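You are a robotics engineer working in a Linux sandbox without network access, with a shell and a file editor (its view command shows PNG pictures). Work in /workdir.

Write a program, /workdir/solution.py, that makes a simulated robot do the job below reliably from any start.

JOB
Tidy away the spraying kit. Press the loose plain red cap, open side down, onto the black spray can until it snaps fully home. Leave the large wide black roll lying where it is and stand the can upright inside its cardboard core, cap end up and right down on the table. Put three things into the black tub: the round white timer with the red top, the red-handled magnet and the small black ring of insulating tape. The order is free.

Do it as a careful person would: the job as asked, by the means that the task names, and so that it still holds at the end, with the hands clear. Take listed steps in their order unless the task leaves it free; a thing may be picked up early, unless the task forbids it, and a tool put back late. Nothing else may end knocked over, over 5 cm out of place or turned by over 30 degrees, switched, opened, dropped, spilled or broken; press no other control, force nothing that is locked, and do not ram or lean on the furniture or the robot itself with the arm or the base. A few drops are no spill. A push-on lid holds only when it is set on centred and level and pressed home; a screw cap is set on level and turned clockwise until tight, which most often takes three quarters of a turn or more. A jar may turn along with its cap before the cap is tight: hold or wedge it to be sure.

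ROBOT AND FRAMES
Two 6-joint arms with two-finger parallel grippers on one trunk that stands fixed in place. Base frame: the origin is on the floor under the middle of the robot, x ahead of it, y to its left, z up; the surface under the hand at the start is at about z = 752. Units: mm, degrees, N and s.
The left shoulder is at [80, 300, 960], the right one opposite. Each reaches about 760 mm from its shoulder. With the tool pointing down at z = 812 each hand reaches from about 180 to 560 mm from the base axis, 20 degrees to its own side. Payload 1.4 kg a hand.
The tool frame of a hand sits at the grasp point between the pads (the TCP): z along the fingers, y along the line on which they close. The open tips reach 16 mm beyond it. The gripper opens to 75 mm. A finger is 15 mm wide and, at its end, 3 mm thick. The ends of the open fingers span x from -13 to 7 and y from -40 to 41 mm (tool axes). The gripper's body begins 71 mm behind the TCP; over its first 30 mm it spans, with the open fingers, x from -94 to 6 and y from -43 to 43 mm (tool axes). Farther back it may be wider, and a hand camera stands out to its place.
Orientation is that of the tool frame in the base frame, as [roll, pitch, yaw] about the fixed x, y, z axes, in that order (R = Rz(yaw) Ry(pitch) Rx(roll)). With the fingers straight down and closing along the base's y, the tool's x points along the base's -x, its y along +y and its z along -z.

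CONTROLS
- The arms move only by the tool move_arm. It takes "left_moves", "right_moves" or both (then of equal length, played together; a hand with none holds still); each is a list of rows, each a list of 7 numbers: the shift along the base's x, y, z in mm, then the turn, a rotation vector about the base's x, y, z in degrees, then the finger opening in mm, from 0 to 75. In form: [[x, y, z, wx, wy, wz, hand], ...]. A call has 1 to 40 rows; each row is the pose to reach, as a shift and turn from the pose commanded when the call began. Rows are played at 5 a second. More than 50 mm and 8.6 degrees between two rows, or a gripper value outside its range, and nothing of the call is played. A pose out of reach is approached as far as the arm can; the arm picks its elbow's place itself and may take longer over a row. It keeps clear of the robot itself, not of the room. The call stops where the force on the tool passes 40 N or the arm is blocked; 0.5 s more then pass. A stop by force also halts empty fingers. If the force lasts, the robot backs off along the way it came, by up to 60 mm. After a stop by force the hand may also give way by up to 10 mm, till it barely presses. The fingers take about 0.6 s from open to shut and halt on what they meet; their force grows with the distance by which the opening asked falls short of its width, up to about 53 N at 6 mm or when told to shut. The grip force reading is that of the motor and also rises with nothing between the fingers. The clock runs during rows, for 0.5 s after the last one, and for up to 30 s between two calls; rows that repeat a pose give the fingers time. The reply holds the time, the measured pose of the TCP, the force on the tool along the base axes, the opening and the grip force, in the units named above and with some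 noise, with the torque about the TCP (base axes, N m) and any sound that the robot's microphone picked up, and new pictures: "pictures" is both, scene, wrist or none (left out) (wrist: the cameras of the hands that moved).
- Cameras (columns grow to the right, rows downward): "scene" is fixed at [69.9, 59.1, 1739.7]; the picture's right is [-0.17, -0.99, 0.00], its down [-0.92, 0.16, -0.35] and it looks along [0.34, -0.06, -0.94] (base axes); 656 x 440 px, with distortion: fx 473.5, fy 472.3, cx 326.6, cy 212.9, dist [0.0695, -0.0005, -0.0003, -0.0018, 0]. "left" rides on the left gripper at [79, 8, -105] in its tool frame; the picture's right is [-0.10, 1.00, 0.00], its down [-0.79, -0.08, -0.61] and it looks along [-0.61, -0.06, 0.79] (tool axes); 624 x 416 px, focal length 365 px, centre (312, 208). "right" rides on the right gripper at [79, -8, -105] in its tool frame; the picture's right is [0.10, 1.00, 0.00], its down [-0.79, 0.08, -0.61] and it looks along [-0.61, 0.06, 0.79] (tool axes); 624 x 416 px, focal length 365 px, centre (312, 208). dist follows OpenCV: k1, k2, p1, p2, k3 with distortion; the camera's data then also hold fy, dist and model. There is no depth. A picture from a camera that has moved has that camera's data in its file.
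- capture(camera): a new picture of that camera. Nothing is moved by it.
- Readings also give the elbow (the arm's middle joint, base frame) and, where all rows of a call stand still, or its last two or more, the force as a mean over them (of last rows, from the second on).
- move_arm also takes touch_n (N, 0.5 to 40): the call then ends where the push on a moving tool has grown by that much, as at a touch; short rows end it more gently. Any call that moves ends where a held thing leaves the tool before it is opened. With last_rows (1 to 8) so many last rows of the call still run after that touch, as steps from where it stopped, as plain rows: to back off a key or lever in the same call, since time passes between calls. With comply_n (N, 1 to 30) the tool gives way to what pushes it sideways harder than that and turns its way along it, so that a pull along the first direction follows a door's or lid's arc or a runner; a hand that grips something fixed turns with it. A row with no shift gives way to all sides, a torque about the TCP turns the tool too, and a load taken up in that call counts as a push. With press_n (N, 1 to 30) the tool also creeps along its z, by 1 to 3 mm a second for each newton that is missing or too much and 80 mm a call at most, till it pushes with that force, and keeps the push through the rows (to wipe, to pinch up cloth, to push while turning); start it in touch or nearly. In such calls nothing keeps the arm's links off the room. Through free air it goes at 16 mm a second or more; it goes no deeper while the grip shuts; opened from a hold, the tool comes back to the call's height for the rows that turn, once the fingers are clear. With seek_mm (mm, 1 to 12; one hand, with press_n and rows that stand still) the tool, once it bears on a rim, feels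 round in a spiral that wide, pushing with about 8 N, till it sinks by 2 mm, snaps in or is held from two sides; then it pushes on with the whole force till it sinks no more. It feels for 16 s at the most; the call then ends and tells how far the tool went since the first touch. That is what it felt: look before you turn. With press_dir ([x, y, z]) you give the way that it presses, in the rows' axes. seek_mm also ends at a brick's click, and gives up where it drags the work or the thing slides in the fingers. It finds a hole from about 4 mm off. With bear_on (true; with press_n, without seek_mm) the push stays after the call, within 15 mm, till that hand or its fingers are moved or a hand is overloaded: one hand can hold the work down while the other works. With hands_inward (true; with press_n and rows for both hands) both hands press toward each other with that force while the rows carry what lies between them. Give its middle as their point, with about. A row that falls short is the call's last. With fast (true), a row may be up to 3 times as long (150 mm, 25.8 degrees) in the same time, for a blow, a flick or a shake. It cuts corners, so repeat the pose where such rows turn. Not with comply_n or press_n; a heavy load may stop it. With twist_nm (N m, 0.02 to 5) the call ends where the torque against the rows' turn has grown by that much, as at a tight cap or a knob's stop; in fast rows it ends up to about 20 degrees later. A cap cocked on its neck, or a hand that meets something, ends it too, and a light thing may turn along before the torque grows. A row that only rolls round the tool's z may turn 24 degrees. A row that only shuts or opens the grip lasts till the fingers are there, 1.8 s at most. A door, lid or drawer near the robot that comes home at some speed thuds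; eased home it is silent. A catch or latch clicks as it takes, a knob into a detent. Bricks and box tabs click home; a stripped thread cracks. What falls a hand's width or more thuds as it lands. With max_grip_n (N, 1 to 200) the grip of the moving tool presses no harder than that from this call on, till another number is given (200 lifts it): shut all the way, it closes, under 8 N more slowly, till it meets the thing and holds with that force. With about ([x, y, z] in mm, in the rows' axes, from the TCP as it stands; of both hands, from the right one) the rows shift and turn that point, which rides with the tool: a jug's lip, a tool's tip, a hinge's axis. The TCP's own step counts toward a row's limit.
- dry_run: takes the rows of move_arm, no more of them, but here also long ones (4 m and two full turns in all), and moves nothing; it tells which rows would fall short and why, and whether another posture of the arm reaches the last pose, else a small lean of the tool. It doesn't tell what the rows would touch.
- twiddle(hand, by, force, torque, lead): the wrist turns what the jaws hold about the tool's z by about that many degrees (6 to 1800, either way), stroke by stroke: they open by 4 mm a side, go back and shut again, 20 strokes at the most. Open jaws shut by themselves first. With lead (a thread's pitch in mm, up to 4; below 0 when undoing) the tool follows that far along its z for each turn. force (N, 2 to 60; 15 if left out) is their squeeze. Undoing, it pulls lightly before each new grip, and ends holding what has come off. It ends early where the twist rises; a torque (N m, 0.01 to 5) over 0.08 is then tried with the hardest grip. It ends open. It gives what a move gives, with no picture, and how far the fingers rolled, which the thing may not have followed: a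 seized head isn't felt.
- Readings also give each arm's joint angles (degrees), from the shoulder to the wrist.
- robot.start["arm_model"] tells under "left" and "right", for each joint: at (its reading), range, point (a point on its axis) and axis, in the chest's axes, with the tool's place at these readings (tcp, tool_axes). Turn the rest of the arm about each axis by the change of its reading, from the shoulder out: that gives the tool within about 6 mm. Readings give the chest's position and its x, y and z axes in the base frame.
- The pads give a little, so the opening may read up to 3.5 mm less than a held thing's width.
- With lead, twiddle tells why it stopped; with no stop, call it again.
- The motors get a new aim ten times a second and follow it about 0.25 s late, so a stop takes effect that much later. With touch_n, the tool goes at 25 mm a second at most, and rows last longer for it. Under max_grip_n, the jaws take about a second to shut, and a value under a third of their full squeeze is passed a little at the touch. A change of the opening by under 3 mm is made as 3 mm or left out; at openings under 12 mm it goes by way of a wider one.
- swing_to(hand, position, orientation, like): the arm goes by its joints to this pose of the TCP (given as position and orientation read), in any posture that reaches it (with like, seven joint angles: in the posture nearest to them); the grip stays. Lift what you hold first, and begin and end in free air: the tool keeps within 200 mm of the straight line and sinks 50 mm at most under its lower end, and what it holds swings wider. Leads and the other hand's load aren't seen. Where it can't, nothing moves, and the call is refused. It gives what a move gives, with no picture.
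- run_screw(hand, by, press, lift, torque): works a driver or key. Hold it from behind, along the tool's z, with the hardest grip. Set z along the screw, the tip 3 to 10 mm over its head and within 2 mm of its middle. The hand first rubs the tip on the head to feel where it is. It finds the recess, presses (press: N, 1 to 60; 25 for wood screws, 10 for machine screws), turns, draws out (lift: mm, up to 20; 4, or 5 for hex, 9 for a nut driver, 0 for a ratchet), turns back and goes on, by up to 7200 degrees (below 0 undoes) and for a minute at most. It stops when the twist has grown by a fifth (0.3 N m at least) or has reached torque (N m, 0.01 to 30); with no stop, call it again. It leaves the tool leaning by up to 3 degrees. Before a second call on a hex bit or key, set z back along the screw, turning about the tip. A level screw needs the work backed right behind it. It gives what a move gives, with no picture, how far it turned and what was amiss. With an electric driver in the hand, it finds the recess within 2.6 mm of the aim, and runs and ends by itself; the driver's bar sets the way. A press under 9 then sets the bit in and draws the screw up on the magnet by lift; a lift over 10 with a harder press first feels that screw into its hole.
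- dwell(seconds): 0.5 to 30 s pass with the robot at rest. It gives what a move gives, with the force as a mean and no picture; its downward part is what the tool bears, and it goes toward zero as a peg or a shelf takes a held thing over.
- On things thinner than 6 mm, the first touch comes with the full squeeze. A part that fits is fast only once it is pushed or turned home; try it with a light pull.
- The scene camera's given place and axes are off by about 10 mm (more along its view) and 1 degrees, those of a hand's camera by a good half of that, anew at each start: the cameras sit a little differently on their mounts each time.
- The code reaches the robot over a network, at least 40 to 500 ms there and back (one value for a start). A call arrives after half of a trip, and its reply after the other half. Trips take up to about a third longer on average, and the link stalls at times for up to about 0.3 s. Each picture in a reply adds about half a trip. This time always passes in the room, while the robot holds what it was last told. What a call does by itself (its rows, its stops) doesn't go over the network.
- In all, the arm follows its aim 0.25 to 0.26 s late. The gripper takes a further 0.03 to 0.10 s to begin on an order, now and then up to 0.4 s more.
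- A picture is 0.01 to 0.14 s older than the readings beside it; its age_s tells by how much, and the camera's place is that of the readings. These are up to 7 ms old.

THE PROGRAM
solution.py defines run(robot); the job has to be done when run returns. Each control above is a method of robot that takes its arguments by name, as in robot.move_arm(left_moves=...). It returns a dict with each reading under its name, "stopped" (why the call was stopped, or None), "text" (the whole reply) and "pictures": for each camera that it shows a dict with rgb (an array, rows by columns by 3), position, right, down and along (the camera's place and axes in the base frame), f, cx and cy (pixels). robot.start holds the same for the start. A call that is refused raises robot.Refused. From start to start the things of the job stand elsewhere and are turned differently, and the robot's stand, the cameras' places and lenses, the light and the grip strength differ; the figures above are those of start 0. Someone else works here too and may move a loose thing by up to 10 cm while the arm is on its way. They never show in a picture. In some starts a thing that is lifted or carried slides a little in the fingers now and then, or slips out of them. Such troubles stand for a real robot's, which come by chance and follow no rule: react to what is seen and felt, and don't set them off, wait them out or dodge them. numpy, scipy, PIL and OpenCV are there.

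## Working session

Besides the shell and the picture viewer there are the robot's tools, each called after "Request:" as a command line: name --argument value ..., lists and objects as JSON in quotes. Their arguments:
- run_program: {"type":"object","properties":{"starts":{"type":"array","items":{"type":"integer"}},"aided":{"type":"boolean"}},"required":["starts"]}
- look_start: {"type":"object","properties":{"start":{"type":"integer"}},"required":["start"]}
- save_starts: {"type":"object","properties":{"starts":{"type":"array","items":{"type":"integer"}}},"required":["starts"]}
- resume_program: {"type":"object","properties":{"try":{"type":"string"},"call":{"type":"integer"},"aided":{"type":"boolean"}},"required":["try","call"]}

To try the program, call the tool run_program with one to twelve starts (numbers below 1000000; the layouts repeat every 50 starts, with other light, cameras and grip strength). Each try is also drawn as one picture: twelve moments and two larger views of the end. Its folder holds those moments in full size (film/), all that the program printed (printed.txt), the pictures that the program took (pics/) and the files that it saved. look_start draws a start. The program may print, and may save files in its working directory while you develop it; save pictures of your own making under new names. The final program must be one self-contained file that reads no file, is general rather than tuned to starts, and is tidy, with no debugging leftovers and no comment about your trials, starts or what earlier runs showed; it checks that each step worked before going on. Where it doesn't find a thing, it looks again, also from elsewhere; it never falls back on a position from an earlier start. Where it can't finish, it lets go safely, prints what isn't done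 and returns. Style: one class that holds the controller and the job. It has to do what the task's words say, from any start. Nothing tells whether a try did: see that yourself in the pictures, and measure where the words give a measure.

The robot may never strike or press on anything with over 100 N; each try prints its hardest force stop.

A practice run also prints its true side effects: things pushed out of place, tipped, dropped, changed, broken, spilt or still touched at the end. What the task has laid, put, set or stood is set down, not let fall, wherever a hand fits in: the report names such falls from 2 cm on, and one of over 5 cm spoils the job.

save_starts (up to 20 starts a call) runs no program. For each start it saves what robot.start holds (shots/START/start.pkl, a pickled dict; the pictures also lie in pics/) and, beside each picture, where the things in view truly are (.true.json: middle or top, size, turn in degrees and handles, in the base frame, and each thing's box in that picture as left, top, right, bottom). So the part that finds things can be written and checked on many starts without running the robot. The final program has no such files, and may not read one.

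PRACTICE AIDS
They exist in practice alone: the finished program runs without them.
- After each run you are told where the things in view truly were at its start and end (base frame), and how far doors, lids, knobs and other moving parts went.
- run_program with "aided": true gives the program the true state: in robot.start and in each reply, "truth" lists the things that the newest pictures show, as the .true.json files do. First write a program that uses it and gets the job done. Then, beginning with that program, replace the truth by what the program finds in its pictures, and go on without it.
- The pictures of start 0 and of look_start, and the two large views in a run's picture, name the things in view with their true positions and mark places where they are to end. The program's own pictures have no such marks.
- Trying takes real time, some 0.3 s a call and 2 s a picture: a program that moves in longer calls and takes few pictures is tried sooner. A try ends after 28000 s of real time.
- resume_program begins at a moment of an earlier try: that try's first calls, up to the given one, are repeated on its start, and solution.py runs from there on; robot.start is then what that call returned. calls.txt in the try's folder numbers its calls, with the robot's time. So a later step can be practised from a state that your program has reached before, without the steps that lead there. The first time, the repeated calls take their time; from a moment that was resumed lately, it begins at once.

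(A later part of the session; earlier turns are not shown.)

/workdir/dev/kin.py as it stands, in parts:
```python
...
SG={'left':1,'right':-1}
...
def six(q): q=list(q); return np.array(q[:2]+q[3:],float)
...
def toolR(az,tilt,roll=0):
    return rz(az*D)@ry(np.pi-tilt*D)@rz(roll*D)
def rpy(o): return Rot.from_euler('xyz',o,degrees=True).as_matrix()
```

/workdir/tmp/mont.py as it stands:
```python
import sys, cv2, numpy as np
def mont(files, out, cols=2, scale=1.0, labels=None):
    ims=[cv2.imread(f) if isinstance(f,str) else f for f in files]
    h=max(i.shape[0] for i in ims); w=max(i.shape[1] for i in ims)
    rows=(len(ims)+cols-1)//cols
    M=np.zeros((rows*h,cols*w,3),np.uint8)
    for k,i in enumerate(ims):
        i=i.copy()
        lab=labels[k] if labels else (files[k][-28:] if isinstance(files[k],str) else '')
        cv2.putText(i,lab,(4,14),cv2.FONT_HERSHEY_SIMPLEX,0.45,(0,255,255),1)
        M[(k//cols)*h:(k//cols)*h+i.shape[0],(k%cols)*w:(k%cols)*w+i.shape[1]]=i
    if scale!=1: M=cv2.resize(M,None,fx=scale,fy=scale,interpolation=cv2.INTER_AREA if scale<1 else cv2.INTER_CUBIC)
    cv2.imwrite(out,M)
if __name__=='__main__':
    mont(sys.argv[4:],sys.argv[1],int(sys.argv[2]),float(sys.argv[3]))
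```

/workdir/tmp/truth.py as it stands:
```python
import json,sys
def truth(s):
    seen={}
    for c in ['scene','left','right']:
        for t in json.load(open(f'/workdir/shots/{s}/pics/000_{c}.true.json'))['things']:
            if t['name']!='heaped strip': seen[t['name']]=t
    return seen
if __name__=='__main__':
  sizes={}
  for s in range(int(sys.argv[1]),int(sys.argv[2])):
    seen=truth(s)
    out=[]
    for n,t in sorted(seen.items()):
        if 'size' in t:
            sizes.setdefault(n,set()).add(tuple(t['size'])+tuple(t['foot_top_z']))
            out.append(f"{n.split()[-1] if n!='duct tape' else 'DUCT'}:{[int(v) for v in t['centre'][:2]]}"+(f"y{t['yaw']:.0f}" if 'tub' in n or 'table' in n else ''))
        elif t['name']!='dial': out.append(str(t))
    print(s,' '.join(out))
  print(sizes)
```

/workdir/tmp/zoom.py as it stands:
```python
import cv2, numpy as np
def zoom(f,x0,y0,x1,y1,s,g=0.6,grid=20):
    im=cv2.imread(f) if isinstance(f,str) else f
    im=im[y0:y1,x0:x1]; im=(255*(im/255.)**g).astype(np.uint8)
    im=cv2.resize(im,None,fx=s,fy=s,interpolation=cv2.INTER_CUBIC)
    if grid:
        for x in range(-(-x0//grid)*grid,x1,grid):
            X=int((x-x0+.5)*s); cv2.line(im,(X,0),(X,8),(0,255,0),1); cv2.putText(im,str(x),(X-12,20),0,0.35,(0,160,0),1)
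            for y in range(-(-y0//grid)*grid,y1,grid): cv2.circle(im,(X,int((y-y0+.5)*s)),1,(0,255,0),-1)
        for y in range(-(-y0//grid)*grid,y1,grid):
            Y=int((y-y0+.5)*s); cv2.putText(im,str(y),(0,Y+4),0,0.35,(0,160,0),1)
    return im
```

Request:
run_program --starts '[3,8,16]' --aided true

```text
start 3: the program ran to its end; ended at 141 s after 92 calls; force stops 0; side effects: none; picture: runs/004_start3/film.png
truly, at the start (base frame, mm): spray can middle [420.0, -70.0, 839.0], turned -59.0 degrees; work table middle [735.0, 400.0, 375.0], turned -90.0 degrees; insulating tape middle [408.0, 218.0, 759.0], turned -75.0 degrees; plastic tub middle [648.0, -5.0, 792.0], turned -119.0 degrees; pick-up magnet middle [339.0, -160.0, 785.0], turned 162.0 degrees; kitchen timer middle [708.0, 174.0, 767.0], turned -45.0 degrees; marker pen middle [325.0, -270.0, 759.0], turned -70.0 degrees; duct tape middle [461.0, -189.0, 774.0], turned -90.0 degrees; heaped strip middle [522.0, 405.0, 756.0], turned -54.0 degrees; lid middle [420.0, 120.0, 776.0], turned -90.0 degrees; heaped strip middle [528.0, 409.0, 758.0], turned -36.0 degrees; heaped strip middle [488.0, 451.0, 758.0], turned -58.0 degrees; heaped strip middle [515.0, 431.0, 756.0], turned -30.0 degrees; heaped strip middle [528.0, 426.0, 760.0], turned -15.0 degrees; heaped strip middle [525.0, 428.0, 752.0], turned -43.0 degrees; heaped strip middle [578.0, 335.0, 756.0], turned -38.0 degrees
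truly, at the end (base frame, mm): spray can middle [420.0, -70.0, 839.0], turned -59.0 degrees; work table middle [735.0, 400.0, 375.0], turned -90.0 degrees; insulating tape middle [408.0, 218.0, 759.0], turned -75.0 degrees; plastic tub middle [648.0, -5.0, 792.0], turned -119.0 degrees; pick-up magnet middle [339.0, -95.0, 786.0], turned 150.0 degrees; kitchen timer middle [708.0, 174.0, 767.0], turned -45.0 degrees; marker pen middle [325.0, -270.0, 759.0], turned -70.0 degrees; duct tape middle [461.0, -189.0, 774.0], turned -90.0 degrees; lid middle [420.0, 120.0, 776.0], turned -90.0 degrees; heaped strip middle [488.0, 451.0, 758.0], turned -58.0 degrees; heaped strip middle [522.0, 405.0, 756.0], turned -54.0 degrees; heaped strip middle [528.0, 409.0, 758.0], turned -36.0 degrees; heaped strip middle [515.0, 431.0, 756.0], turned -30.0 degrees; heaped strip middle [491.0, 494.0, 773.0], turned -74.0 degrees; heaped strip middle [483.0, 499.0, 771.0], turned -74.0 degrees; heaped strip middle [528.0, 426.0, 760.0], turned -15.0 degrees
truly, parts that move: dial turns from 0 (shut) to 355 (open) degrees: 0 at the start, 0 to 0 on the way, 0 at the end
goto [292. 118. 876.] err [-1.6  3.1 10.1] [ 0.8 -0.3 -0.1] F [-0.5, 0.4, 2.4] None
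right goto [ 292.  118. 1020.] err [ -0.7  -2.8 -12.8] [-0.9  0.4  0. ] F [-0.9, -2.1, -3.8] None
right goto [ 306. -155. 1020.] err [1.6 0.4 9.5] [ 0.4 -0.2 -0.1] F [-0.2, 1.7, -0.3] None
right goto [ 306. -155.  855.] err [ 1.5 -1.1  1.2] [ 0.1 -0.3  0.1] F [0.9, -0.3, 2.6] None
right goto [ 306. -155. 1020.] err [-2.9  3.2 -7.8] [0.  0.1 0.4] F [-0.7, -1.8, -4.1] None
right goto [ 265.  -37. 1020.] err [ 1.7 -5.5  0.6] [-0.3  0.   0. ] F [-1.5, -3.5, -1.2] None
right goto [265. -37. 985.] err [0.8 3.5 6.5] [ 0.5 -0.2  0. ] F [0.7, 0.7, 2.1] None
right goto [ 265.  -37. 1020.] err [ -1.1  -0.3 -10.9] [-0.4  0.5  0.1] F [-0.3, 0.0, -3.8] None
right goto [ 376. -199. 1020.] err [-1.5 -1.6  7.1] [-0.2 -0.3  0.2] F [-5.6, -1.4, -4.5] None
right goto [ 376. -199.  893.] err [-0.8  3.   0.7] [ 0.  -0.5 -0.1] F [0.3, 0.0, 2.1] None
right goto [ 376. -199. 1020.] err [ 1.6  0.5 -1.7] [-0.2  0.3 -0.3] F [-1.3, 0.0, -1.6] None
right goto [ 368. -145. 1020.] err [-1.9 -3.1  6.5] [ 0.5 -0.4 -0.5] F [-3.8, -2.2, -2.5] None
right goto [ 368. -145. 1009.] err [1.7 0.7 2.7] [ 0.6 -0.7  0.1] F [0.8, -1.0, 1.3] None
right goto [ 368. -145. 1020.] err [-1.   1.  -4.5] [-0.3  0.3  0.3] F [-5.7, -3.6, -5.2] None
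right goto [ 363.  103. 1020.] err [ 2.3 -3.7  1.4] [-0.5  0.3 -0.5] F [0.0, -0.1, 0.8] None
right goto [363. 103. 863.] err [1.4 2.  7. ] [ 0.6 -0.7  0.2] F [0.6, 0.4, 1.3] None
right goto [ 363.  103. 1020.] err [ -2.1   1.8 -17.2] [-0.9  0.8  0.6] F [-1.4, -2.2, -3.5] None
right goto [ 278. -254. 1020.] err [ 3.6  2.3 11.5] [ 0.  -1.5 -0.7] F [0.9, 2.4, -0.3] None
right goto [ 278. -254.  993.] err [-2.8 -1.6 -0.2] [0.2 0.9 0.2] F [2.4, 0.5, 3.2] None
right goto [ 278. -254. 1020.] err [-1.4  0.1 -2.8] [-0.1 -0.2  0.2] F [-1.4, -2.1, -3.8] None
right goto [ 343.   83. 1020.] err [-1.9 -1.9  4.8] [ 0.3  0.1 -0.2] F [-3.8, -6.0, -4.2] None
right goto [343.  83. 895.] err [4.9 3.2 2.7] [ 0.4 -0.4  0.1] F [0.1, 1.3, 0.7] None
right goto [ 343.   83. 1020.] err [ 3.4  2.1 -2. ] [-0.   0.3  0. ] F [-0.2, -3.7, -4.0] None
right goto [ 501. -105. 1020.] err [-1.5  1.1 12.6] [ 0.6 -1.7 -0.3] F [-7.9, -2.5, -3.7] None
right goto [ 501. -105. 1018.] err [-3.6  0.5  0.4] [-0.1  0.2  0.1] F [-0.7, 0.7, 0.2] None
right goto [ 501. -105. 1020.] err [ 0.9 -0.  -1.3] [-0.1  0.5  0. ] F [-10.5, -2.5, -5.4] None
right goto [ 300 -300 1020] err [ 5.2  2.7 -3.7] [ 0.3 -0.4  0.1] F [4.4, 1.1, 2.5] None

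start 8: the program ran to its end; ended at 134 s after 92 calls; force stops 0; side effects: none; picture: runs/004_start8/film.png
truly, at the start (base frame, mm): spray can middle [392.0, -2.0, 839.0], turned -109.0 degrees; work table middle [735.0, 400.0, 375.0], turned -90.0 degrees; insulating tape middle [333.0, 232.0, 759.0], turned 108.0 degrees; plastic tub middle [624.0, -58.0, 792.0], turned 117.0 degrees; pick-up magnet middle [308.0, -146.0, 785.0], turned -7.0 degrees; kitchen timer middle [514.0, 140.0, 767.0], turned -152.0 degrees; marker pen middle [325.0, -270.0, 759.0], turned -70.0 degrees; duct tape middle [499.0, -258.0, 774.0], turned -90.0 degrees; heaped strip middle [522.0, 405.0, 756.0], turned -54.0 degrees; heaped strip middle [528.0, 409.0, 758.0], turned -36.0 degrees; heaped strip middle [488.0, 451.0, 758.0], turned -58.0 degrees; lid middle [420.0, 120.0, 776.0], turned -90.0 degrees; heaped strip middle [515.0, 431.0, 756.0], turned -30.0 degrees; heaped strip middle [532.0, 415.0, 756.0], turned 56.0 degrees; heaped strip middle [528.0, 426.0, 760.0], turned -15.0 degrees; dial middle [514.0, 140.0, 798.0], turned to 0.0 degrees (shut 0.0, open 355.0)
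truly, at the end (base frame, mm): spray can middle [392.0, -2.0, 839.0], turned -109.0 degrees; work table middle [735.0, 400.0, 375.0], turned -90.0 degrees; insulating tape middle [333.0, 232.0, 759.0], turned 108.0 degrees; plastic tub middle [624.0, -58.0, 792.0], turned 117.0 degrees; pick-up magnet middle [308.0, -146.0, 785.0], turned -7.0 degrees; kitchen timer middle [514.0, 140.0, 767.0], turned -152.0 degrees; marker pen middle [325.0, -270.0, 759.0], turned -70.0 degrees; duct tape middle [499.0, -258.0, 774.0], turned -90.0 degrees; lid middle [420.0, 120.0, 776.0], turned -90.0 degrees; dial middle [514.0, 140.0, 798.0], turned to 0.0 degrees (shut 0.0, open 355.0); heaped strip middle [488.0, 451.0, 758.0], turned -58.0 degrees; heaped strip middle [522.0, 405.0, 756.0], turned -54.0 degrees; heaped strip middle [528.0, 409.0, 758.0], turned -36.0 degrees; heaped strip middle [515.0, 431.0, 756.0], turned -30.0 degrees; heaped strip middle [491.0, 494.0, 773.0], turned -74.0 degrees; heaped strip middle [483.0, 499.0, 771.0], turned -74.0 degrees
truly, parts that move: dial turns from 0 (shut) to 355 (open) degrees: 0 at the start, 0 to 0 on the way, 0 at the end
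ne
right goto [ 288. -269. 1012.] err [ 1.8 -0.9  2.7] [ 0.  -0.1  0.1] F [0.8, 1.1, 1.7] None
right goto [ 288. -269. 1020.] err [-1.3 -0.4 -4.4] [0.1 0.6 0.1] F [-2.1, 0.0, -2.8] None
right goto [ 266. -111. 1020.] err [ 1.  -0.1  1.4] [ 0.5  0.  -1.1] F [2.6, 0.3, 2.5] None
right goto [ 266. -111.  883.] err [-0.9  1.8  3.3] [ 0.4 -0.4 -0.1] F [-0.5, 0.5, 2.1] None
right goto [ 266. -111. 1020.] err [ 0.3  0.6 -2.4] [-0.1  0.1  0.4] F [-2.1, -1.2, -3.7] None
right goto [ 268. -125. 1020.] err [-0.8 -1.9 -0.9] [-0.1  0.2 -0.3] F [-1.1, -2.5, -3.5] None
right goto [ 268. -125. 1001.] err [1.5 0.4 3.3] [ 0.2 -0.1 -0.3] F [0.9, 0.2, 2.2] None
right goto [ 268. -125. 1020.] err [-1.7 -0.7 -4. ] [-0.3  0.1  0.4] F [0.5, -1.5, -1.8] None
right goto [ 284.  -76. 1020.] err [-0.3 -2.6 -0.8] [-0.3  0.6  0.3] F [1.8, -1.2, -0.3] None
right goto [284. -76. 878.] err [4.4 5.1 7.2] [ 0.9 -0.8  0.1] F [0.4, -1.5, 2.0] None
right goto [ 284.  -76. 1020.] err [ 2.3  1.6 -0.1] [ 0.2 -0.2 -0.2] F [-0.9, -0.8, -2.5] None
right goto [ 294.  149. 1020.] err [ 1.4 -1.5  9.6] [ 0.7 -1.1 -0.4] F [-5.4, -10.1, -5.4] None
right goto [ 294.  149. 1019.] err [-0.  -0.   1.4] [-0.  -0.4  0. ] F [0.1, 1.0, 2.2] None
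right goto [ 294.  149. 1020.] err [-0.9 -0.2 -2.9] [-0.4  0.1 -0.1] F [-5.6, -9.4, -6.1] None
right goto [ 293.  123. 1020.] err [-0.8  2.1 -9.3] [-1.3  1.1 -0.1] F [0.5, 1.7, 0.0] None
right goto [293. 123. 888.] err [-0.5  2.3 16. ] [ 1.5 -0.7  0.1] F [-1.0, -0.1, 2.1] None
right goto [ 293.  123. 1020.] err [ -0.5  -2.4 -18.5] [-1.5  1.1  0.1] F [-3.5, -4.3, -5.4] None
right goto [ 279. -130. 1020.] err [ 4.  3. 12.] [ 0.9 -1.5  0.5] F [0.6, 2.6, 2.7] None
right goto [ 279. -130.  989.] err [-3.4 -2.7 -2.1] [-0.7  0.5  0.3] F [1.4, 2.0, 2.2] None
right goto [ 279. -130. 1020.] err [-0.8 -0.1 -2.9] [ 0.4 -0.1 -0.3] F [-2.0, -2.1, -3.2] None
right goto [ 278.  152. 1020.] err [ 2.7 -3.7  4.3] [ 0.2 -0.3 -1.1] F [-3.2, -9.6, -5.0] None
right goto [278. 152. 874.] err [1.9 3.3 4.4] [ 0.7 -0.3  0.1] F [2.3, 1.4, 2.7] None
right goto [ 278.  152. 1020.] err [0.3 1.7 3.4] [ 0.4 -0.1  0.4] F [-3.7, -9.1, -4.7] None
right goto [ 305.  115. 1020.] err [-0.6  1.6 -6.5] [-0.6  0.1  0.5] F [-0.4, 0.9, -1.5] None
right goto [ 305.  115. 1015.] err [-0.8  0.6 -0.4] [-0.3  0.1 -0. ] F [3.7, 4.8, 1.9] None
right goto [ 305.  115. 1020.] err [-0.2  0.2  1.4] [ 0.3 -0.  -0. ] F [5.6, 9.1, 4.0] None
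right goto [ 300 -300 1020] err [ 0.3 -2.3  3.8] [ 0.5 -1.  -0.4] F [3.1, 1.2, 1.9] None

start 16: the program ran to its end; ended at 147 s after 92 calls; force stops 0; side effects: none; picture: runs/004_start16/film.png
truly, at the start (base frame, mm): spray can middle [311.0, -84.0, 839.0], turned -171.0 degrees; work table middle [735.0, 400.0, 375.0], turned -90.0 degrees; insulating tape middle [529.0, 258.0, 759.0], turned 119.0 degrees; plastic tub middle [568.0, 68.0, 792.0], turned 126.0 degrees; pick-up magnet middle [427.0, -281.0, 785.0], turned 30.0 degrees; kitchen timer middle [718.0, 203.0, 767.0], turned 109.0 degrees; marker pen middle [325.0, -270.0, 759.0], turned -70.0 degrees; lid middle [420.0, 120.0, 776.0], turned -90.0 degrees; heaped strip middle [522.0, 405.0, 756.0], turned -54.0 degrees; heaped strip middle [528.0, 409.0, 758.0], turned -36.0 degrees; heaped strip middle [488.0, 451.0, 758.0], turned -58.0 degrees; heaped strip middle [515.0, 431.0, 756.0], turned -30.0 degrees; heaped strip middle [532.0, 415.0, 756.0], turned 56.0 degrees; heaped strip middle [528.0, 426.0, 760.0], turned -15.0 degrees; duct tape middle [484.0, -123.0, 774.0], turned -90.0 degrees; heaped strip middle [525.0, 428.0, 752.0], turned -43.0 degrees
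truly, at the end (base frame, mm): spray can middle [311.0, -84.0, 839.0], turned -171.0 degrees; work table middle [735.0, 400.0, 375.0], turned -90.0 degrees; insulating tape middle [529.0, 258.0, 759.0], turned 119.0 degrees; plastic tub middle [568.0, 68.0, 792.0], turned 126.0 degrees; pick-up magnet middle [427.0, -281.0, 785.0], turned 30.0 degrees; kitchen timer middle [718.0, 203.0, 767.0], turned 109.0 degrees; marker pen middle [325.0, -270.0, 759.0], turned -70.0 degrees; lid middle [420.0, 120.0, 776.0], turned -90.0 degrees; duct tape middle [484.0, -123.0, 774.0], turned -90.0 degrees; heaped strip middle [522.0, 405.0, 756.0], turned -54.0 degrees; heaped strip middle [528.0, 409.0, 758.0], turned -36.0 degrees; heaped strip middle [528.0, 426.0, 760.0], turned -15.0 degrees; heaped strip middle [532.0, 415.0, 756.0], turned 56.0 degrees; heaped strip middle [538.0, 443.0, 764.0], turned -2.0 degrees; heaped strip middle [535.0, 440.0, 758.0], turned -49.0 degrees; heaped strip middle [538.0, 444.0, 762.0], turned -12.0 degrees
truly, parts that move: dial turns from 0 (shut) to 355 (open) degrees: 0 at the start, 0 to 0 on the way, 0 at the end
ight goto [ 298. -260.  988.] err [-0.4 -0.1  2.1] [-0.1  0.4  0.1] F [2.2, 0.8, 2.3] None
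right goto [ 298. -260. 1020.] err [ 0.1 -0.  -2.8] [ 0.2 -0.4 -0.3] F [-2.1, 0.5, -2.8] None
right goto [ 325.   79. 1020.] err [-0.3 -3.4  4.7] [ 0.4 -0.  -0.5] F [-4.2, -6.7, -3.8] None
right goto [325.  79. 851.] err [1.6 4.1 5. ] [ 0.2 -0.5  0. ] F [-0.4, 1.0, 2.1] None
right goto [ 325.   79. 1020.] err [ -0.2  -2.3 -15. ] [-1.7  0.8  0.2] F [-1.5, -2.4, -3.5] None
right goto [ 371. -224. 1020.] err [-0.1 -0.3  6.9] [ 0.9 -0.3 -0.4] F [1.5, 1.1, 1.2] None
right goto [ 371. -224.  993.] err [-1.  -0.5  4.9] [ 0.3 -0.2  0.1] F [0.2, 0.9, 2.6] None
right goto [ 371. -224. 1020.] err [-0.6  0.1 -5. ] [0.3 0.3 0.4] F [-3.1, -0.6, -3.0] None
right goto [ 390.   80. 1020.] err [ 0.7 -1.1  4.7] [ 0.1 -0.1  0.5] F [-6.5, -9.9, -5.8] None
right goto [390.  80. 864.] err [1.2 3.6 3.5] [0.1 0.  0.2] F [0.4, -0.6, 1.8] None
right goto [ 390.   80. 1020.] err [1.3 0.3 8.8] [ 1.2 -1.1 -0.2] F [-1.7, -3.9, -0.9] None
right goto [ 416. -204. 1020.] err [ 2.9  0.5 -9.3] [-0.9  0.7 -0.5] F [5.0, 2.3, 2.7] None
right goto [ 416. -204.  907.] err [-1.7  0.   6.6] [ 0.  -0.6 -0.2] F [0.0, 0.2, 1.3] None
right goto [ 416. -204. 1020.] err [-1.8  0.2 -4.4] [0.1 0.6 0.2] F [-4.0, -1.0, -2.7] None
right goto [ 454.   48. 1020.] err [-2.7 -2.6  2.7] [-0.4  0.1  0.7] F [-6.4, -6.6, -4.9] None
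right goto [454.  48. 896.] err [3.1 3.3 6.1] [ 0.7 -0.8  0. ] F [-1.2, -1.5, 1.0] None
right goto [ 454.   48. 1020.] err [  0.5  -0.6 -17.9] [-1.2  1.2 -0.2] F [-1.4, -1.2, -3.0] None
right goto [ 270. -151. 1020.] err [ 2.5  1.8 11.7] [ 1.3 -0.8 -0.5] F [2.8, 3.4, 2.5] None
right goto [ 270. -151. 1007.] err [-3.9 -2.6 -2. ] [-0.4  1.1  0.2] F [0.3, -0.6, 1.6] None
right goto [ 270. -151. 1020.] err [ 0.1  0.4 -1.2] [ 0.3 -0.3  0.2] F [-1.8, -2.9, -4.3] None
right goto [ 387.  124. 1020.] err [ 1.1 -1.3  5.6] [ 0.4 -0.1  0.5] F [-7.1, -10.6, -4.8] None
right goto [387. 124. 861.] err [-0.1  2.1  2.8] [ 0.  -0.2  0. ] F [0.6, 1.1, 1.8] None
right goto [ 387.  124. 1020.] err [3.  1.8 8.1] [ 0.9 -0.7 -0.2] F [-2.6, -6.4, -2.4] None
right goto [ 484.  149. 1020.] err [-1.5  1.3  1.4] [ 0.  -0.5 -0.6] F [-6.8, -6.8, -2.4] None
right goto [484. 149. 927.] err [ -0.9  -0.2 -13.7] [-1.2  1.2  0.1] F [0.8, 1.5, -0.4] None
right goto [ 484.  149. 1020.] err [ 0.6 -0.3 17.9] [ 1.5 -1.4  0.2] F [-3.5, -3.8, 0.4] None
right goto [ 300 -300 1020] err [  3.4   0.  -10. ] [ 0.   0.9 -0.2] F [2.4, 0.2, 0.9] None
```

```bash
cd /workdir
ls runs; python3 - <<'EOF'
import pickle, numpy as np
for s in (3,8,16):
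    log=pickle.load(open(f'/workdir/runs/004_start{s}/log.pkl','rb'))
    print(s,sum(len(r.get('pictures',{})) for n,k,r in log))
    prev={}
    for i,(n,k,r) in enumerate(log):
        for t in r.get('truth',[]):
            if 'strip' in t['name']: continue
            if t['name'] in prev and np.abs(np.array(t['centre'])-prev[t['name']]).max()>1: print('  moved',i,r.get('clock'),t['name'],prev[t['name']],t['centre'], r.get('right_position'))
            prev[t['name']]=t['centre']
EOF
```

```text
003_start0
004_start16
004_start3
004_start8
3 43
  moved 24 39.4 pick-up magnet [339.0, -160.0, 785.0] [339.0, -100.0, 786.0] [397.1, -301.0, 884.4]
  moved 25 40.2 pick-up magnet [339.0, -100.0, 786.0] [339.0, -95.0, 786.0] [397.1, -301.0, 884.4]
8 43
16 43
```

```bash
cd /workdir; cat > dev/vis.py <<'EOF'
import cv2
import numpy as np
from scipy.spatial.transform import Rotation as Rot
RED, DARK, LIGHT, ANY, NONE = range(5)

def turn(v):
    return cv2.Rodrigues(np.asarray(v, float))[0]

class Picture:
    def __init__(s, p):
        s.pos = np.array(p['position'], float)
        u, _, vt = np.linalg.svd(np.array([p['right'], p['down'], p['along']], float).T)
        s.R = u @ vt
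        s.f = np.array([p['f'], p.get('fy', p['f'])]); s.c = np.array([p['cx'], p['cy']]) - 0.5
        s.dist = p.get('dist')
        s.rgb = cv2.GaussianBlur(np.asarray(p['rgb'], np.float32), (0, 0), 0.7)
        s.h, s.w = s.rgb.shape[:2]
        s.feat = np.dstack([s.rgb.mean(2), s.rgb[..., 0] - s.rgb[..., 1]])
        s.free = np.ones((s.h, s.w), bool)
    def pixels(s, q):
        xy = q[..., :2] / np.maximum(q[..., 2:], 1e-3)
        if s.dist is not None:
            k1, k2, p1, p2, k3 = s.dist
            x, y = xy[..., 0], xy[..., 1]; r2 = np.minimum(x * x + y * y, 4)
            k = 1 + r2 * (k1 + r2 * (k2 + r2 * k3))
            xy = np.stack([x * k + 2 * p1 * x * y + p2 * (r2 + 2 * x * x), y * k + p1 * (r2 + 2 * y * y) + 2 * p2 * x * y], -1)
        return xy * s.f + s.c
    def project(s, P):
        return s.pixels((P - s.pos) @ s.R)
    def shows(s, uv, m=3):
        u, v = np.round(np.clip(uv, -1e4, 1e4)).astype(int).T
        ok = (u >= m) & (u < s.w - m) & (v >= m) & (v < s.h - m)
        return ok & s.free[np.clip(v, 0, s.h - 1), np.clip(u, 0, s.w - 1)]
    def normals(s, P, T, S):
        uv = s.project(P); t = s.project(P + 0.1 * T) - uv
        n = np.c_[-t[:, 1], t[:, 0]] / np.maximum(np.linalg.norm(t, axis=1), 1e-9)[:, None]
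        side = ((s.project(P + 0.1 * S) - uv) * n).sum(1)
        return uv, n * np.where(side > 0, -1, 1)[:, None]
    def sample(s, img, uv):
        m = uv.reshape(len(uv), -1, 2).astype(np.float32)
        out = cv2.remap(img, m[..., 0], m[..., 1], cv2.INTER_LINEAR, borderMode=cv2.BORDER_REPLICATE)
        return out.reshape(uv.shape[:-1] + img.shape[2:])
    def steps(s, uv, n, kind, reach):
        ts = np.arange(-reach - 2, reach + 3); t = np.c_[-n[:, 1], n[:, 0]]
        pts = uv[:, None, None] + n[:, None, None] * ts[None, :, None, None] + t[:, None, None] * np.array([-1., 0, 1])[None, None, :, None]
        prof = s.sample(s.feat, pts).mean(2)
        g = (prof[:, 2:] - prof[:, :-2]) / 2
        k = kind[:, None]
        g = np.select([k == RED, k == DARK, k == LIGHT], [-g[..., 1], g[..., 0], -g[..., 0]], np.abs(g[..., 0]))
        mid = g[:, 1:-1]; ts = ts[2:-2]
        peak = (mid >= g[:, :-2]) & (mid >= g[:, 2:])
        score = np.where(peak, np.sqrt(np.maximum(mid, 0)), 0) * np.exp(-0.5 * (ts / (0.9 * reach)) ** 2)
        j = score.argmax(1); i = np.arange(len(uv))
        a, b, c = g[i, j], g[i, j + 1], g[i, j + 2]
        d = ts[j] + np.clip(0.5 * (a - c) / np.minimum(a - 2 * b + c, -1e-6), -0.5, 0.5)
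        return d, np.where(score[i, j] > 0, b, 0)
    def best_shift(s, uv, n, kind, reach, step=2):
        f = cv2.GaussianBlur(s.feat, (0, 0), 0.6 * step)
        gx, gy = cv2.Sobel(f, -1, 1, 0, scale=1 / 8), cv2.Sobel(f, -1, 0, 1, scale=1 / 8)
        G = np.concatenate([gx, gy], 2) * s.free[..., None]
        G = np.pad(G, ((1, 1), (1, 1), (0, 0)))
        r = np.arange(-reach, reach + 1, step); sh = np.stack(np.meshgrid(r, r), -1).reshape(-1, 2)
        g = s.sample(G, uv[:, None] + sh[None] + 1)
        along = g[..., :2] * n[:, None, :1] + g[..., 2:] * n[:, None, 1:]
        across = np.abs(g[..., :2] * n[:, None, 1:] - g[..., 2:] * n[:, None, :1])
        k = kind[:, None]
        e = np.select([k == RED, k == DARK, k == LIGHT], [-along[..., 1], along[..., 0], -along[..., 0]], np.abs(along[..., 0]))
        e = np.maximum(e - np.where(k == RED, across[..., 1], across[..., 0]), 0)
        sc = (e / (e + 4)).mean(0)
        return sh[sc.argmax()], sc.max()

class Shape:
    """profile: (r, z, outline kind of the next segment, kind of the ring when both its sides show)"""
    def __init__(s, profile, core=(0, 0), gap=3.0):
        s.rz = np.array([p[:2] for p in profile], float); s.kind = np.array([p[2] for p in profile]); s.ring = np.array([p[3] for p in profile])
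        s.core = np.array(core, float); s.gap = gap
        s.update()
    def update(s):
        s.radius, s.height = s.rz.max(0)
        s.solid = np.zeros((int(s.height * 4) + 3, int(s.radius * 4) + 3), np.uint8)
        poly = np.vstack([s.rz, [[0, s.rz[-1, 1]], [0, s.rz[0, 1]]]]) if s.rz[-1, 1] > 0 else s.rz
        cv2.fillPoly(s.solid, [np.round(poly * 4).astype(np.int32)], 1)
        s.solid[-1] = 0; s.solid[:, -1] = 0
        s.solid = cv2.erode(s.solid, np.ones((3, 3), np.uint8))
        n = 4 * max(4, int(round(np.pi * s.radius / 2 / s.gap))); phi = (np.arange(n) + 0.5) * 2 * np.pi / n
        N = np.c_[np.cos(phi), np.sin(phi)]; C = np.sign(N) * s.core
        s.corner = (C, N)
        for ax in (0, 1):
            m = int(s.core[1 - ax] * 2 / s.gap)
            for sg in (-1, 1):
                if m:
                    c = np.zeros((m, 2)); nn = np.zeros((m, 2)); c[:, ax] = sg * s.core[ax]; nn[:, ax] = sg
                    c[:, 1 - ax] = np.linspace(-1, 1, m) * s.core[1 - ax]
                    C, N = np.vstack([C, c]), np.vstack([N, nn])
        s.C, s.N = C, N
    def inside(s, P):
        r = np.linalg.norm(np.maximum(np.abs(P[..., :2]) - s.core, 0), axis=-1)
        i = np.clip(P[..., 2] * 4, -1, len(s.solid) - 1).astype(int); j = np.minimum(r * 4, s.solid.shape[1] - 1).astype(int)
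        return (s.solid[i, j] > 0) & (P[..., 2] > 0)
    def hides(s, P, eye):
        d = eye - P; L = np.linalg.norm(d, axis=1)[:, None]; d = d / L
        mid = np.array([0, 0, s.height / 2]); span = np.hypot(s.height / 2, s.radius + np.linalg.norm(s.core))
        t0 = ((mid - P) * d).sum(1)[:, None]
        lo, hi = np.maximum(t0 - span, 0.8), np.minimum(t0 + span, L)
        t = lo + np.maximum(hi - lo, 0) * np.linspace(0, 1, 60) ** 1.5
        return s.inside(P[:, None] + d[:, None] * t[..., None]).any(1)
    def points(s, e, rz=None):
        rz = s.rz if rz is None else rz
        i = e['i']; q = rz[i] * (1 - e['f'][:, None]) + rz[np.minimum(i + 1, len(rz) - 1)] * e['f'][:, None]
        return np.c_[e['C'] + e['N'] * q[:, :1], q[:, 1]]
    def edges(s, eye):
        seg = np.diff(s.rz, axis=0); ln = np.linalg.norm(seg, axis=1); seg = seg / ln[:, None]
        def facing(i, C, N):
            return seg[i, 1] * (((eye[:2] - C) * N).sum(1) - s.rz[i, 0]) - seg[i, 0] * (eye[2] - s.rz[i, 1])
        def up(N, v): return np.c_[N * v[0], np.full(len(N), v[1])]
        out = []
        def add(i, f, C, N, T, S, kind):
            if kind != NONE and len(N): out.append((np.full(len(N), i), np.broadcast_to(f, len(N)), C, N, T, S, np.full(len(N), kind)))
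        F = [facing(i, s.C, s.N) > 0 for i in range(len(seg))]; no = np.zeros(len(s.C), bool)
        for i, (r, z) in enumerate(s.rz):
            if r <= 0: continue
            a = F[i - 1] if i else no; b = F[i] if i < len(seg) else no
            thin = np.arange(len(a)) % max(1, int(s.radius / r * 0.7)) == 0 if not s.core.any() else ~no
            for m, k, v in ((a & ~b, s.kind[i - 1], -seg[i - 1]), (b & ~a, s.kind[i], seg[i % len(seg)]), (a & b, s.ring[i], seg[i % len(seg)])):
                m = m & thin; N = s.N[m]
                add(i, 0., s.C[m], N, np.c_[-N[:, 1], N[:, 0], np.zeros(len(N))], up(N, v), k)
        C, N = s.corner
        for i in range(len(seg)):
            if seg[i, 1] <= 0.05 or ln[i] < s.gap / 2: continue
            f = facing(i, C, N); g = np.roll(f, -1)
            for j in np.nonzero(f * g < 0)[0]:
                k = (j + 1) % len(f)
                if (C[j] != C[k]).any(): continue
                w = f[j] / (f[j] - g[j]); n = N[j] * (1 - w) + N[k] * w; n /= np.linalg.norm(n)
                m = max(1, int(ln[i] / s.gap)); nn = np.tile(n, (m, 1))
                add(i, (np.arange(m) + 0.5) / m, np.tile(C[j], (m, 1)), nn, up(nn, seg[i]), -up(nn, (seg[i, 1], -seg[i, 0])), s.kind[i])
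        e = dict(zip(('i', 'f', 'C', 'N', 'T', 'S', 'kind'), map(np.concatenate, zip(*out))))
        e['P'] = s.points(e)
        keep = ~s.hides(e['P'], eye)
        return {k: v[keep] for k, v in e.items()}

SHAPES = {
    'cap': Shape([(33, 0, RED, NONE), (33, 48, RED, NONE), (32.1, 50.1, RED, NONE), (30, 51, RED, NONE), (0, 51, RED, NONE)]),
    'timer': Shape([(31, 0, NONE, NONE), (31, 34, NONE, NONE), (30, 50, RED, RED), (28, 57, RED, NONE), (21, 62, RED, NONE), (0, 62, RED, NONE)]),
    'tape': Shape([(31, 0, DARK, NONE), (31, 19, DARK, NONE), (21.2, 19, NONE, LIGHT), (18.5, 19, NONE, NONE), (18.5, 0, NONE, NONE)]),
    'roll': Shape([(57.5, 0, DARK, NONE), (57.5, 48, DARK, NONE), (40.8, 48, NONE, LIGHT), (38.1, 48, NONE, NONE), (38.1, 0, NONE, NONE)]),
    'magnet': Shape([(21, 0, ANY, NONE), (21, 8, ANY, NONE), (6, 8, RED, RED), (6, 22, RED, NONE), (10, 35, RED, NONE), (11.5, 62, RED, NONE), (8, 71, RED, NONE), (0, 71, RED, NONE)], gap=2),
    'can': Shape([(33, 0, ANY, NONE), (33, 142, ANY, NONE), (31.5, 149, ANY, LIGHT), (25, 160, ANY, NONE), (16, 165, NONE, NONE), (16, 168, NONE, NONE), (7, 168, ANY, NONE), (7, 179, ANY, NONE), (0, 179, ANY, NONE)]),
    'tub': Shape([(6, 0, DARK, NONE), (11, 80, DARK, NONE), (14, 80.1, DARK, NONE), (14, 85, DARK, NONE), (9, 85, NONE, NONE), (4, 3, NONE, NONE), (0, 3, NONE, NONE)], core=(71, 43.5), gap=5),
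}
EOF
cat > dev/data.py <<'EOF'
import pickle, sys
sys.path.insert(0,'/workdir/dev'); sys.path.insert(0,'/workdir/tmp')
from kin import *
from vis import *
NAMES={'lid':'cap','kitchen timer':'timer','insulating tape':'tape','duct tape':'roll','pick-up magnet':'magnet','spray can':'can','plastic tub':'tub'}
def load(run):
    log=pickle.load(open(f'/workdir/runs/{run}/log.pkl','rb'))
    first={}
    for n,k,r in log:
        for t in r.get('truth',[]):
            if t['name'] in NAMES: first.setdefault(NAMES[t['name']],t)
    cur=dict(first); last={}; out=[]
    for i,(n,k,r) in enumerate(log):
        last={**last,**r}
        for t in r.get('truth',[]):
            if t['name'] in NAMES: cur[NAMES[t['name']]]=t
        for c,p in r.get('pictures',{}).items():
            v=dict(run=run,i=i,cam=c,pic=p,things={k:(np.array([*t['centre'][:2],750.]),rz(t['yaw']*D)) for k,t in cur.items()},last=last)
            if c!='scene':
                v.update(q=six(last[c+'_joint angles']),tcp=np.array(last[c+'_position']),Rt=rpy(last[c+'_orientation']),open=last[c+'_opening'])
            out.append(v)
    return out
def draw(pic,uv,col=(0,255,0),img=None,s=1):
    if img is None: img=cv2.resize(np.ascontiguousarray(np.clip(255*(pic.rgb[...,::-1]/255)**0.8,0,255).astype(np.uint8)),None,fx=s,fy=s,interpolation=cv2.INTER_CUBIC)
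    for u,v in np.clip((uv+0.5)*s-0.5,-1e4,1e4): cv2.circle(img,(int(round(u)),int(round(v))),1 if s>1 else 0,col,-1)
    return img
EOF
cat > dev/finger0.py <<'EOF'
from data import *
V=load('003_start0')
v=[v for v in V if v['cam']=='right'][-1]
pic=Picture(v['pic']); C=v['Rt'].T@(pic.pos-v['tcp']); A=v['Rt'].T@pic.R
def hit(u,w,ax,val):
    d=A@np.array([(u-311.5)/365.1,(w-207.5)/365.1,1]); return (C+d*(val-C[ax])/d[ax]).round(1)
for p in [(231,153),(226,155),(200,191),(107,268),(94,283),(72,319),(56,343),(422,167),(426,170),(452,206),(570,307),(590,337),(216,326),(315,331),(331,343)]: print(p,hit(*p,0,4))
for p in [(233,156),(235,176),(216,324)]: print(p,hit(*p,1,-37.5))
for p in [(418,169),(413,187),(412,230),(417,375)]: print(p,hit(*p,1,37.5))
for p in [(334,376),(496,382)]: print(p,hit(*p,0,-6))
EOF
cd dev; python3 finger0.py
```

```text
(231, 153) [  4.  -33.   22.6]
(226, 155) [  4.  -34.6  20.8]
(200, 191) [  4.  -38.7  -4.2]
(107, 268) [  4.  -53.7 -40.4]
(94, 283) [  4.  -54.6 -45.4]
(72, 319) [  4.  -54.7 -55.8]
(56, 343) [  4.  -54.9 -61.7]
(422, 167) [ 4.  44.9 24.3]
(426, 170) [ 4.  46.  22.2]
(452, 206) [ 4.  49.5 -1.5]
(570, 307) [  4.   69.1 -43.6]
(590, 337) [  4.   69.  -52.7]
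(216, 326) [  4.  -22.9 -55.5]
(315, 331) [  4.   -0.2 -55.4]
(331, 343) [  4.    3.5 -58.2]
(233, 156) [-14.  -37.5  50.7]
(235, 176) [-27.7 -37.5  54. ]
(216, 324) [-68.8 -37.5  -6.3]
(418, 169) [11.7 37.5  9.3]
(413, 187) [ 4.2 37.5  8.5]
(412, 230) [-7.  37.5 -3.3]
(417, 375) [-34.4  37.5 -44.1]
(334, 376) [ -6.    5.4 -60.7]
(496, 382) [ -6.   45.7 -60.2]
```

```bash
cd /workdir/dev; cat > finger1.py <<'EOF'
from data import *
from scipy.optimize import least_squares
from scipy.sparse import lil_matrix
from mont import mont
# lines: (side: -1,+1, 0 fixed, 2 both mirrored), p0, p1, inward dir ; y given for the +y finger at full opening
LINES=[(2,(4,41,16),(4,44,-1),(0,-1,0)),(2,(4,46,-7),(4,59,-38),(0,-1,0)),(2,(-9,37.5,14),(-48,37.5,-25),(0,1,0)),(2,(2,38.5,19.5),(2,39.5,19.5),(0,0,-1)),
       (-1,(4,61,-46),(4,61,-59),(0,-1,0)),(1,(4,62,-45),(4,62,-51),(0,-1,0)),(1,(2,62,-53),(-22,62,-53),(0,-1,0)),(-1,(4,26,-55.5),(4,8,-55.5),(0,0,-1)),(0,(-6,3,-60.5),(-6,14,-60.5),(0,0,-1)),(-1,(2,61,-63),(-12,61,-63),(0,-1,0))]
E0=np.array([[l[1],l[2]] for l in LINES],float)
idx=[];fr=[];sd=[]
for i,l in enumerate(LINES):
    n=max(2,int(np.linalg.norm(E0[i,1]-E0[i,0])/2.5))
    for s in ((-1,1) if l[0]==2 else (l[0],)):
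        idx+=[i]*n; fr+=list(np.linspace(0,1,n)); sd+=[s]*n
idx=np.array(idx);fr=np.array(fr)[:,None];sd=np.array(sd)
def model(E,h,op):
    P=E[idx,0]*(1-fr)+E[idx,1]*fr; T=(E[idx,1]-E[idx,0]); T=T/np.linalg.norm(T,axis=1)[:,None]; S=np.array([l[3] for l in LINES],float)[idx]
    P[:,1]+=np.where(sd!=0,(op-75)/2,0); m=np.ones_like(P); m[:,1]=np.where(sd!=0,sd,1)*(1 if h=='right' else -1)
    return P*m,T*m,S*m
NOM={h:(np.array([78.5,6.3 if h=='left' else -8.4,-104.9]),np.array([[-.098*g,.995,0],[-.787,-.077*g,-.612],[-.609,-.060*g,.791]]).T) for h,g in SG.items()}
for h in NOM: u,_,vt=np.linalg.svd(NOM[h][1]); NOM[h]=(NOM[h][0],u@vt)
if __name__=='__main__':
    sets={}
    for s in range(40):
        d=pickle.load(open(f'/workdir/shots/{s}/start.pkl','rb'))
        for h in SG: sets[(s,h)]=[(Picture(d['pictures'][h]),75.)]
    for s,run in ((0,'003_start0'),(3,'004_start3'),(8,'004_start8'),(16,'004_start16')):
        for v in load(run):
            if v['cam']!='scene' and (v['open']<74 or v['i']%3==0): sets[(s,v['cam'])].append((Picture(v['pic']),v['open']))
    keys=list(sets); M=np.zeros((len(keys),6)); E=E0.copy()
    def setcam(pic,h,m): pic.pos=NOM[h][0]+m[:3]; pic.R=turn(m[3:]*D)@NOM[h][1]
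    for k,(s,h) in enumerate(keys):
        pic,op=sets[(s,h)][0]; setcam(pic,h,M[k]); P,T,S=model(E,h,op); uv,n=pic.normals(P,T,S)
        best=None
        for dz in (-8,-4,0,4,8):
            pic.pos=NOM[h][0]+NOM[h][1][:,2]*dz; uv,n=pic.normals(P,T,S); near=P[:,2]>-40
            sh,sc=pic.best_shift(uv[near],n[near],np.full(near.sum(),DARK),40,2)
            if best is None or sc>best[0]: best=(sc,NOM[h][1]@[-sh[0]/3.1,-sh[1]/3.1,dz])
        M[k,:3]=best[1]
    for reach in (12,10,6,4,3,3):
        obs=[]
        for k,(s,h) in enumerate(keys):
            for pic,op in sets[(s,h)]:
                setcam(pic,h,M[k]); P,T,S=model(E,h,op); uv,n=pic.normals(P,T,S); d,st=pic.steps(uv,n,np.full(len(P),DARK),reach)
                g=(st>6)&pic.shows(uv)
                if op<70: g&=idx!=8
                if op<20: g&=(idx!=2)
                if op<60: g&=(idx!=7)&(idx!=6)&(idx!=5)
                obs.append((k,h,op,g,(uv+n*d[:,None])[g],n[g],pic))
        nE=E.size
        def res1(o,E,m):
            k,h,op,g,q,n,pic=o; setcam(pic,h,m); return ((pic.project(model(E,h,op)[0][g])-q)*n).sum(1)
        for it in range(4):
            H=np.zeros((nE+M.size,)*2); b=np.zeros(nE+M.size); allr=[]
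            for o in obs:
                k=o[0]; r=res1(o,E,M[k]); J=np.zeros((len(r),nE+6))
                setcam(o[6],o[1],M[k]); P=model(E,o[1],o[2])[0][o[3]]; u0=o[6].project(P)
                G=np.stack([((o[6].project(P+np.eye(3)[a]*.01)-u0)*o[5]).sum(1)/.01 for a in range(3)],1)
                G[:,1]*=(np.where(sd!=0,sd,1)*(1 if o[1]=='right' else -1))[o[3]]
                ii=idx[o[3]]; ff=fr[o[3],0]
                for a in range(3):
                    J[np.arange(len(r)),ii*6+a]=G[:,a]*(1-ff); J[np.arange(len(r)),ii*6+3+a]=G[:,a]*ff
                for a in range(6): J[:,nE+a]=(res1(o,E,M[k]+np.eye(6)[a]*.01)-r)/.01
                w=1/(1+(r/(reach/5))**2)/0.7**2; ix=np.r_[np.arange(nE),nE+6*k+np.arange(6)]
                H[np.ix_(ix,ix)]+=J.T@(J*w[:,None]); b[ix]-=J.T@(w*r); allr.append(r)
            pw=np.r_[np.full(nE,1/5.**2),np.tile([1/4.**2]*3+[1/.7**2]*3,len(keys))]
            x=np.r_[(E-E0).ravel(),M.ravel()]; H+=np.diag(pw); b-=pw*x
            dx=np.linalg.solve(H,b); E+=dx[:nE].reshape(E.shape); M+=dx[nE:].reshape(M.shape)
        print(reach,np.median(np.abs(np.concatenate(allr))))
    np.set_printoptions(suppress=True,linewidth=150)
    print(E.reshape(-1,6).round(2)); 
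    for h in SG:
        m=M[[k for k,key in enumerate(keys) if key[1]==h]]; print(h,m.mean(0).round(2),m.std(0).round(2),np.abs(m).max(0).round(1))
    pickle.dump((E,dict(zip(keys,M))),open('/workdir/tmp/finger.pkl','wb'))
    ims=[]
    for key in [(0,'left'),(3,'right'),(7,'left'),(21,'left')]:
        pic,op=sets[key][0]; setcam(pic,key[1],M[keys.index(key)]); ims.append(draw(pic,pic.project(model(E,key[1],op)[0])))
    mont(ims,'/workdir/tmp/m1.png',2)
EOF
time python3 finger1.py
```

```text
12 0.41744167271658034
10 0.2981752523593584
6 0.23440283438838172
4 0.3044996783642828
3 0.17777840309360754
3 0.22484197307402565
[[  4.14  39.98  17.63   4.23  42.71   2.24]
 [  5.1   42.22  -6.64   3.25  57.57 -34.94]
 [-12.52  37.34  11.82 -45.97  39.25 -25.48]
 [  3.58  40.03  19.16   4.6   38.53  20.66]
 [  3.57  62.93 -52.49   5.78  60.73 -54.  ]
 [  6.01  59.58 -49.3    6.34  59.45 -50.09]
 [  3.45  60.85 -60.43 -22.48  60.91 -60.46]
 [  7.06  23.44 -62.44   6.94   5.33 -62.4 ]
 [ -0.25   3.69 -68.8   -0.7   13.75 -68.58]
 [ -2.76  56.91 -69.15  -6.49  57.34 -68.78]]
left [ 0.03  1.42 -0.31 -0.43  0.22 -0.19] [4.27 4.14 5.06 0.58 0.87 0.38] [11.3  9.7 14.9  2.1  2.1  1.1]
right [-0.48  0.13  1.2  -0.06 -0.19  0.04] [4.42 3.56 5.55 0.37 0.35 0.31] [10.1  9.6 13.5  0.8  0.9  0.7]
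real	0m18.308s
user	0m15.675s
sys	0m3.136s
```

View /workdir/tmp/m1.png

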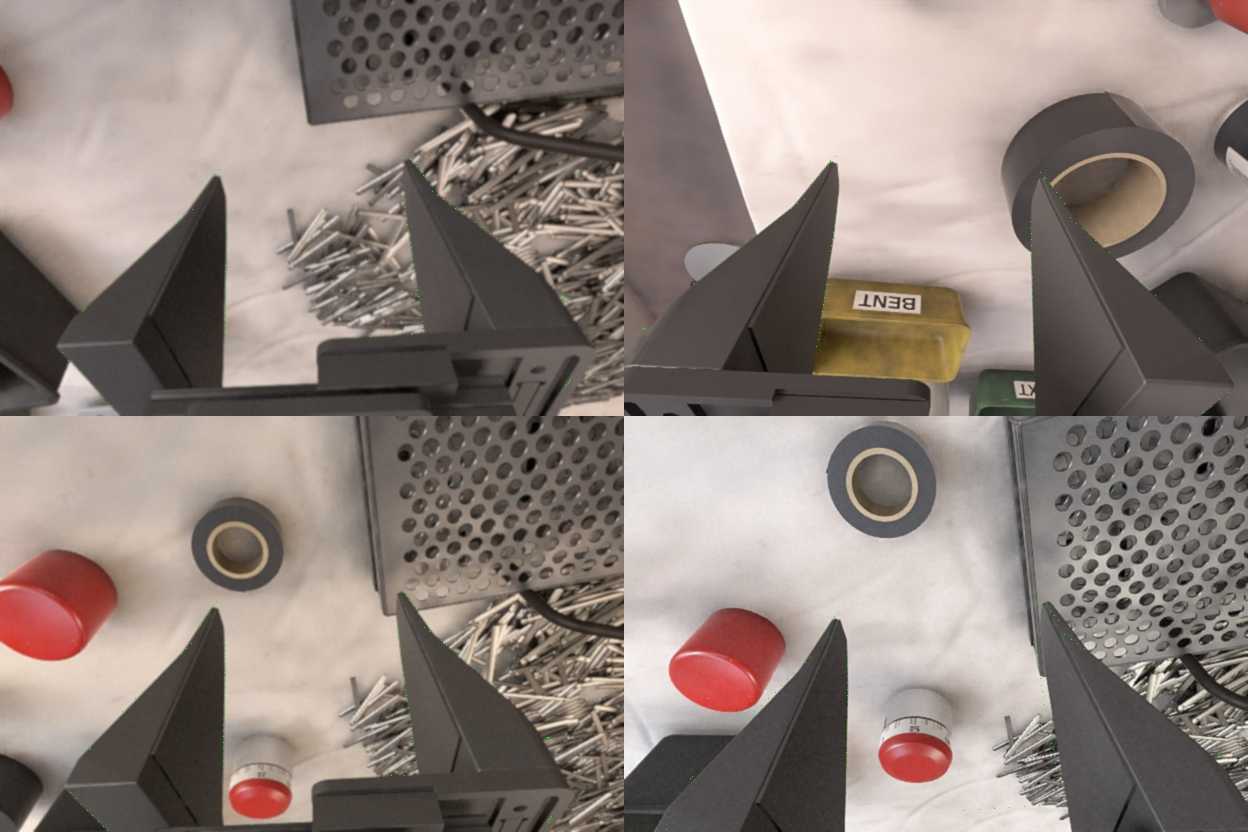

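```bash
cd /workdir/dev; cat > finger2.py <<'EOF'
from finger1 import *
E,Ms=pickle.load(open('/workdir/tmp/finger.pkl','rb'))
m=Ms[(0,'right')]; print(m)
C=NOM['right'][0]+m[:3]; A=turn(m[3:]*D)@NOM['right'][1]
def hit(u,w,ax,val):
    d=A@np.array([(u-311.5)/365.1,(w-207.5)/365.1,1]); return (C+d*(val-C[ax])/d[ax]).round(1)
for p in [(230,153),(226,155),(200,191),(107,268),(94,283),(72,319),(56,343),(422,167),(426,170),(452,206),(570,307),(590,337),(216,326),(315,331),(331,343),(175,290),(497,307),(514,335)]: print(p,hit(*p,0,5.5))
for p in [(233,156),(235,176),(216,324)]: print(p,hit(*p,1,-37.5))
for p in [(418,169),(413,187),(412,230),(417,375)]: print(p,hit(*p,1,37.5))
for p in [(334,376),(496,382)]: print(p,hit(*p,0,-0.5))
for p in [(57,350),(94,414)]: print(p,hit(*p,1,-60))
for p in [(588,339),(522,412)]: print(p,hit(*p,1,60))
EOF
python3 finger2.py
```

```text
[-0.36722855 -3.82436286 -6.17069817  0.34271005  0.10369243  0.73946173]
(230, 153) [  5.5 -38.7  14.7]
(226, 155) [  5.5 -39.9  12.9]
(200, 191) [  5.5 -43.8 -11.8]
(107, 268) [  5.5 -58.3 -47.5]
(94, 283) [  5.5 -59.2 -52.5]
(72, 319) [  5.5 -59.1 -62.7]
(56, 343) [  5.5 -59.4 -68.6]
(422, 167) [ 5.5 37.8 15.4]
(426, 170) [ 5.5 38.9 13.2]
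(452, 206) [ 5.5 42.4 -9.9]
(570, 307) [  5.5  61.3 -51.1]
(590, 337) [  5.5  61.2 -59.9]
(216, 326) [  5.5 -27.8 -62.5]
(315, 331) [  5.5  -5.5 -62.4]
(331, 343) [  5.5  -1.9 -65.2]
(175, 290) [  5.5 -39.7 -53.2]
(497, 307) [  5.5  41.1 -52.5]
(514, 335) [  5.5  42.  -60.5]
(233, 156) [  4.5 -37.5  14.3]
(235, 176) [ -6.1 -37.5  16.3]
(216, 324) [-38.8 -37.5 -32. ]
(418, 169) [ 2.9 37.5 18. ]
(413, 187) [-5.7 37.5 17.4]
(412, 230) [-18.5  37.5   4.3]
(417, 375) [-49.7  37.5 -41.6]
(334, 376) [ -0.5  -0.7 -69.5]
(496, 382) [ -0.5  36.6 -69.1]
(57, 350) [  2.9 -60.  -68.6]
(94, 414) [-26.2 -60.  -69.2]
(588, 339) [  5.8  60.  -60.7]
(522, 412) [-31.2  60.  -61.5]
```

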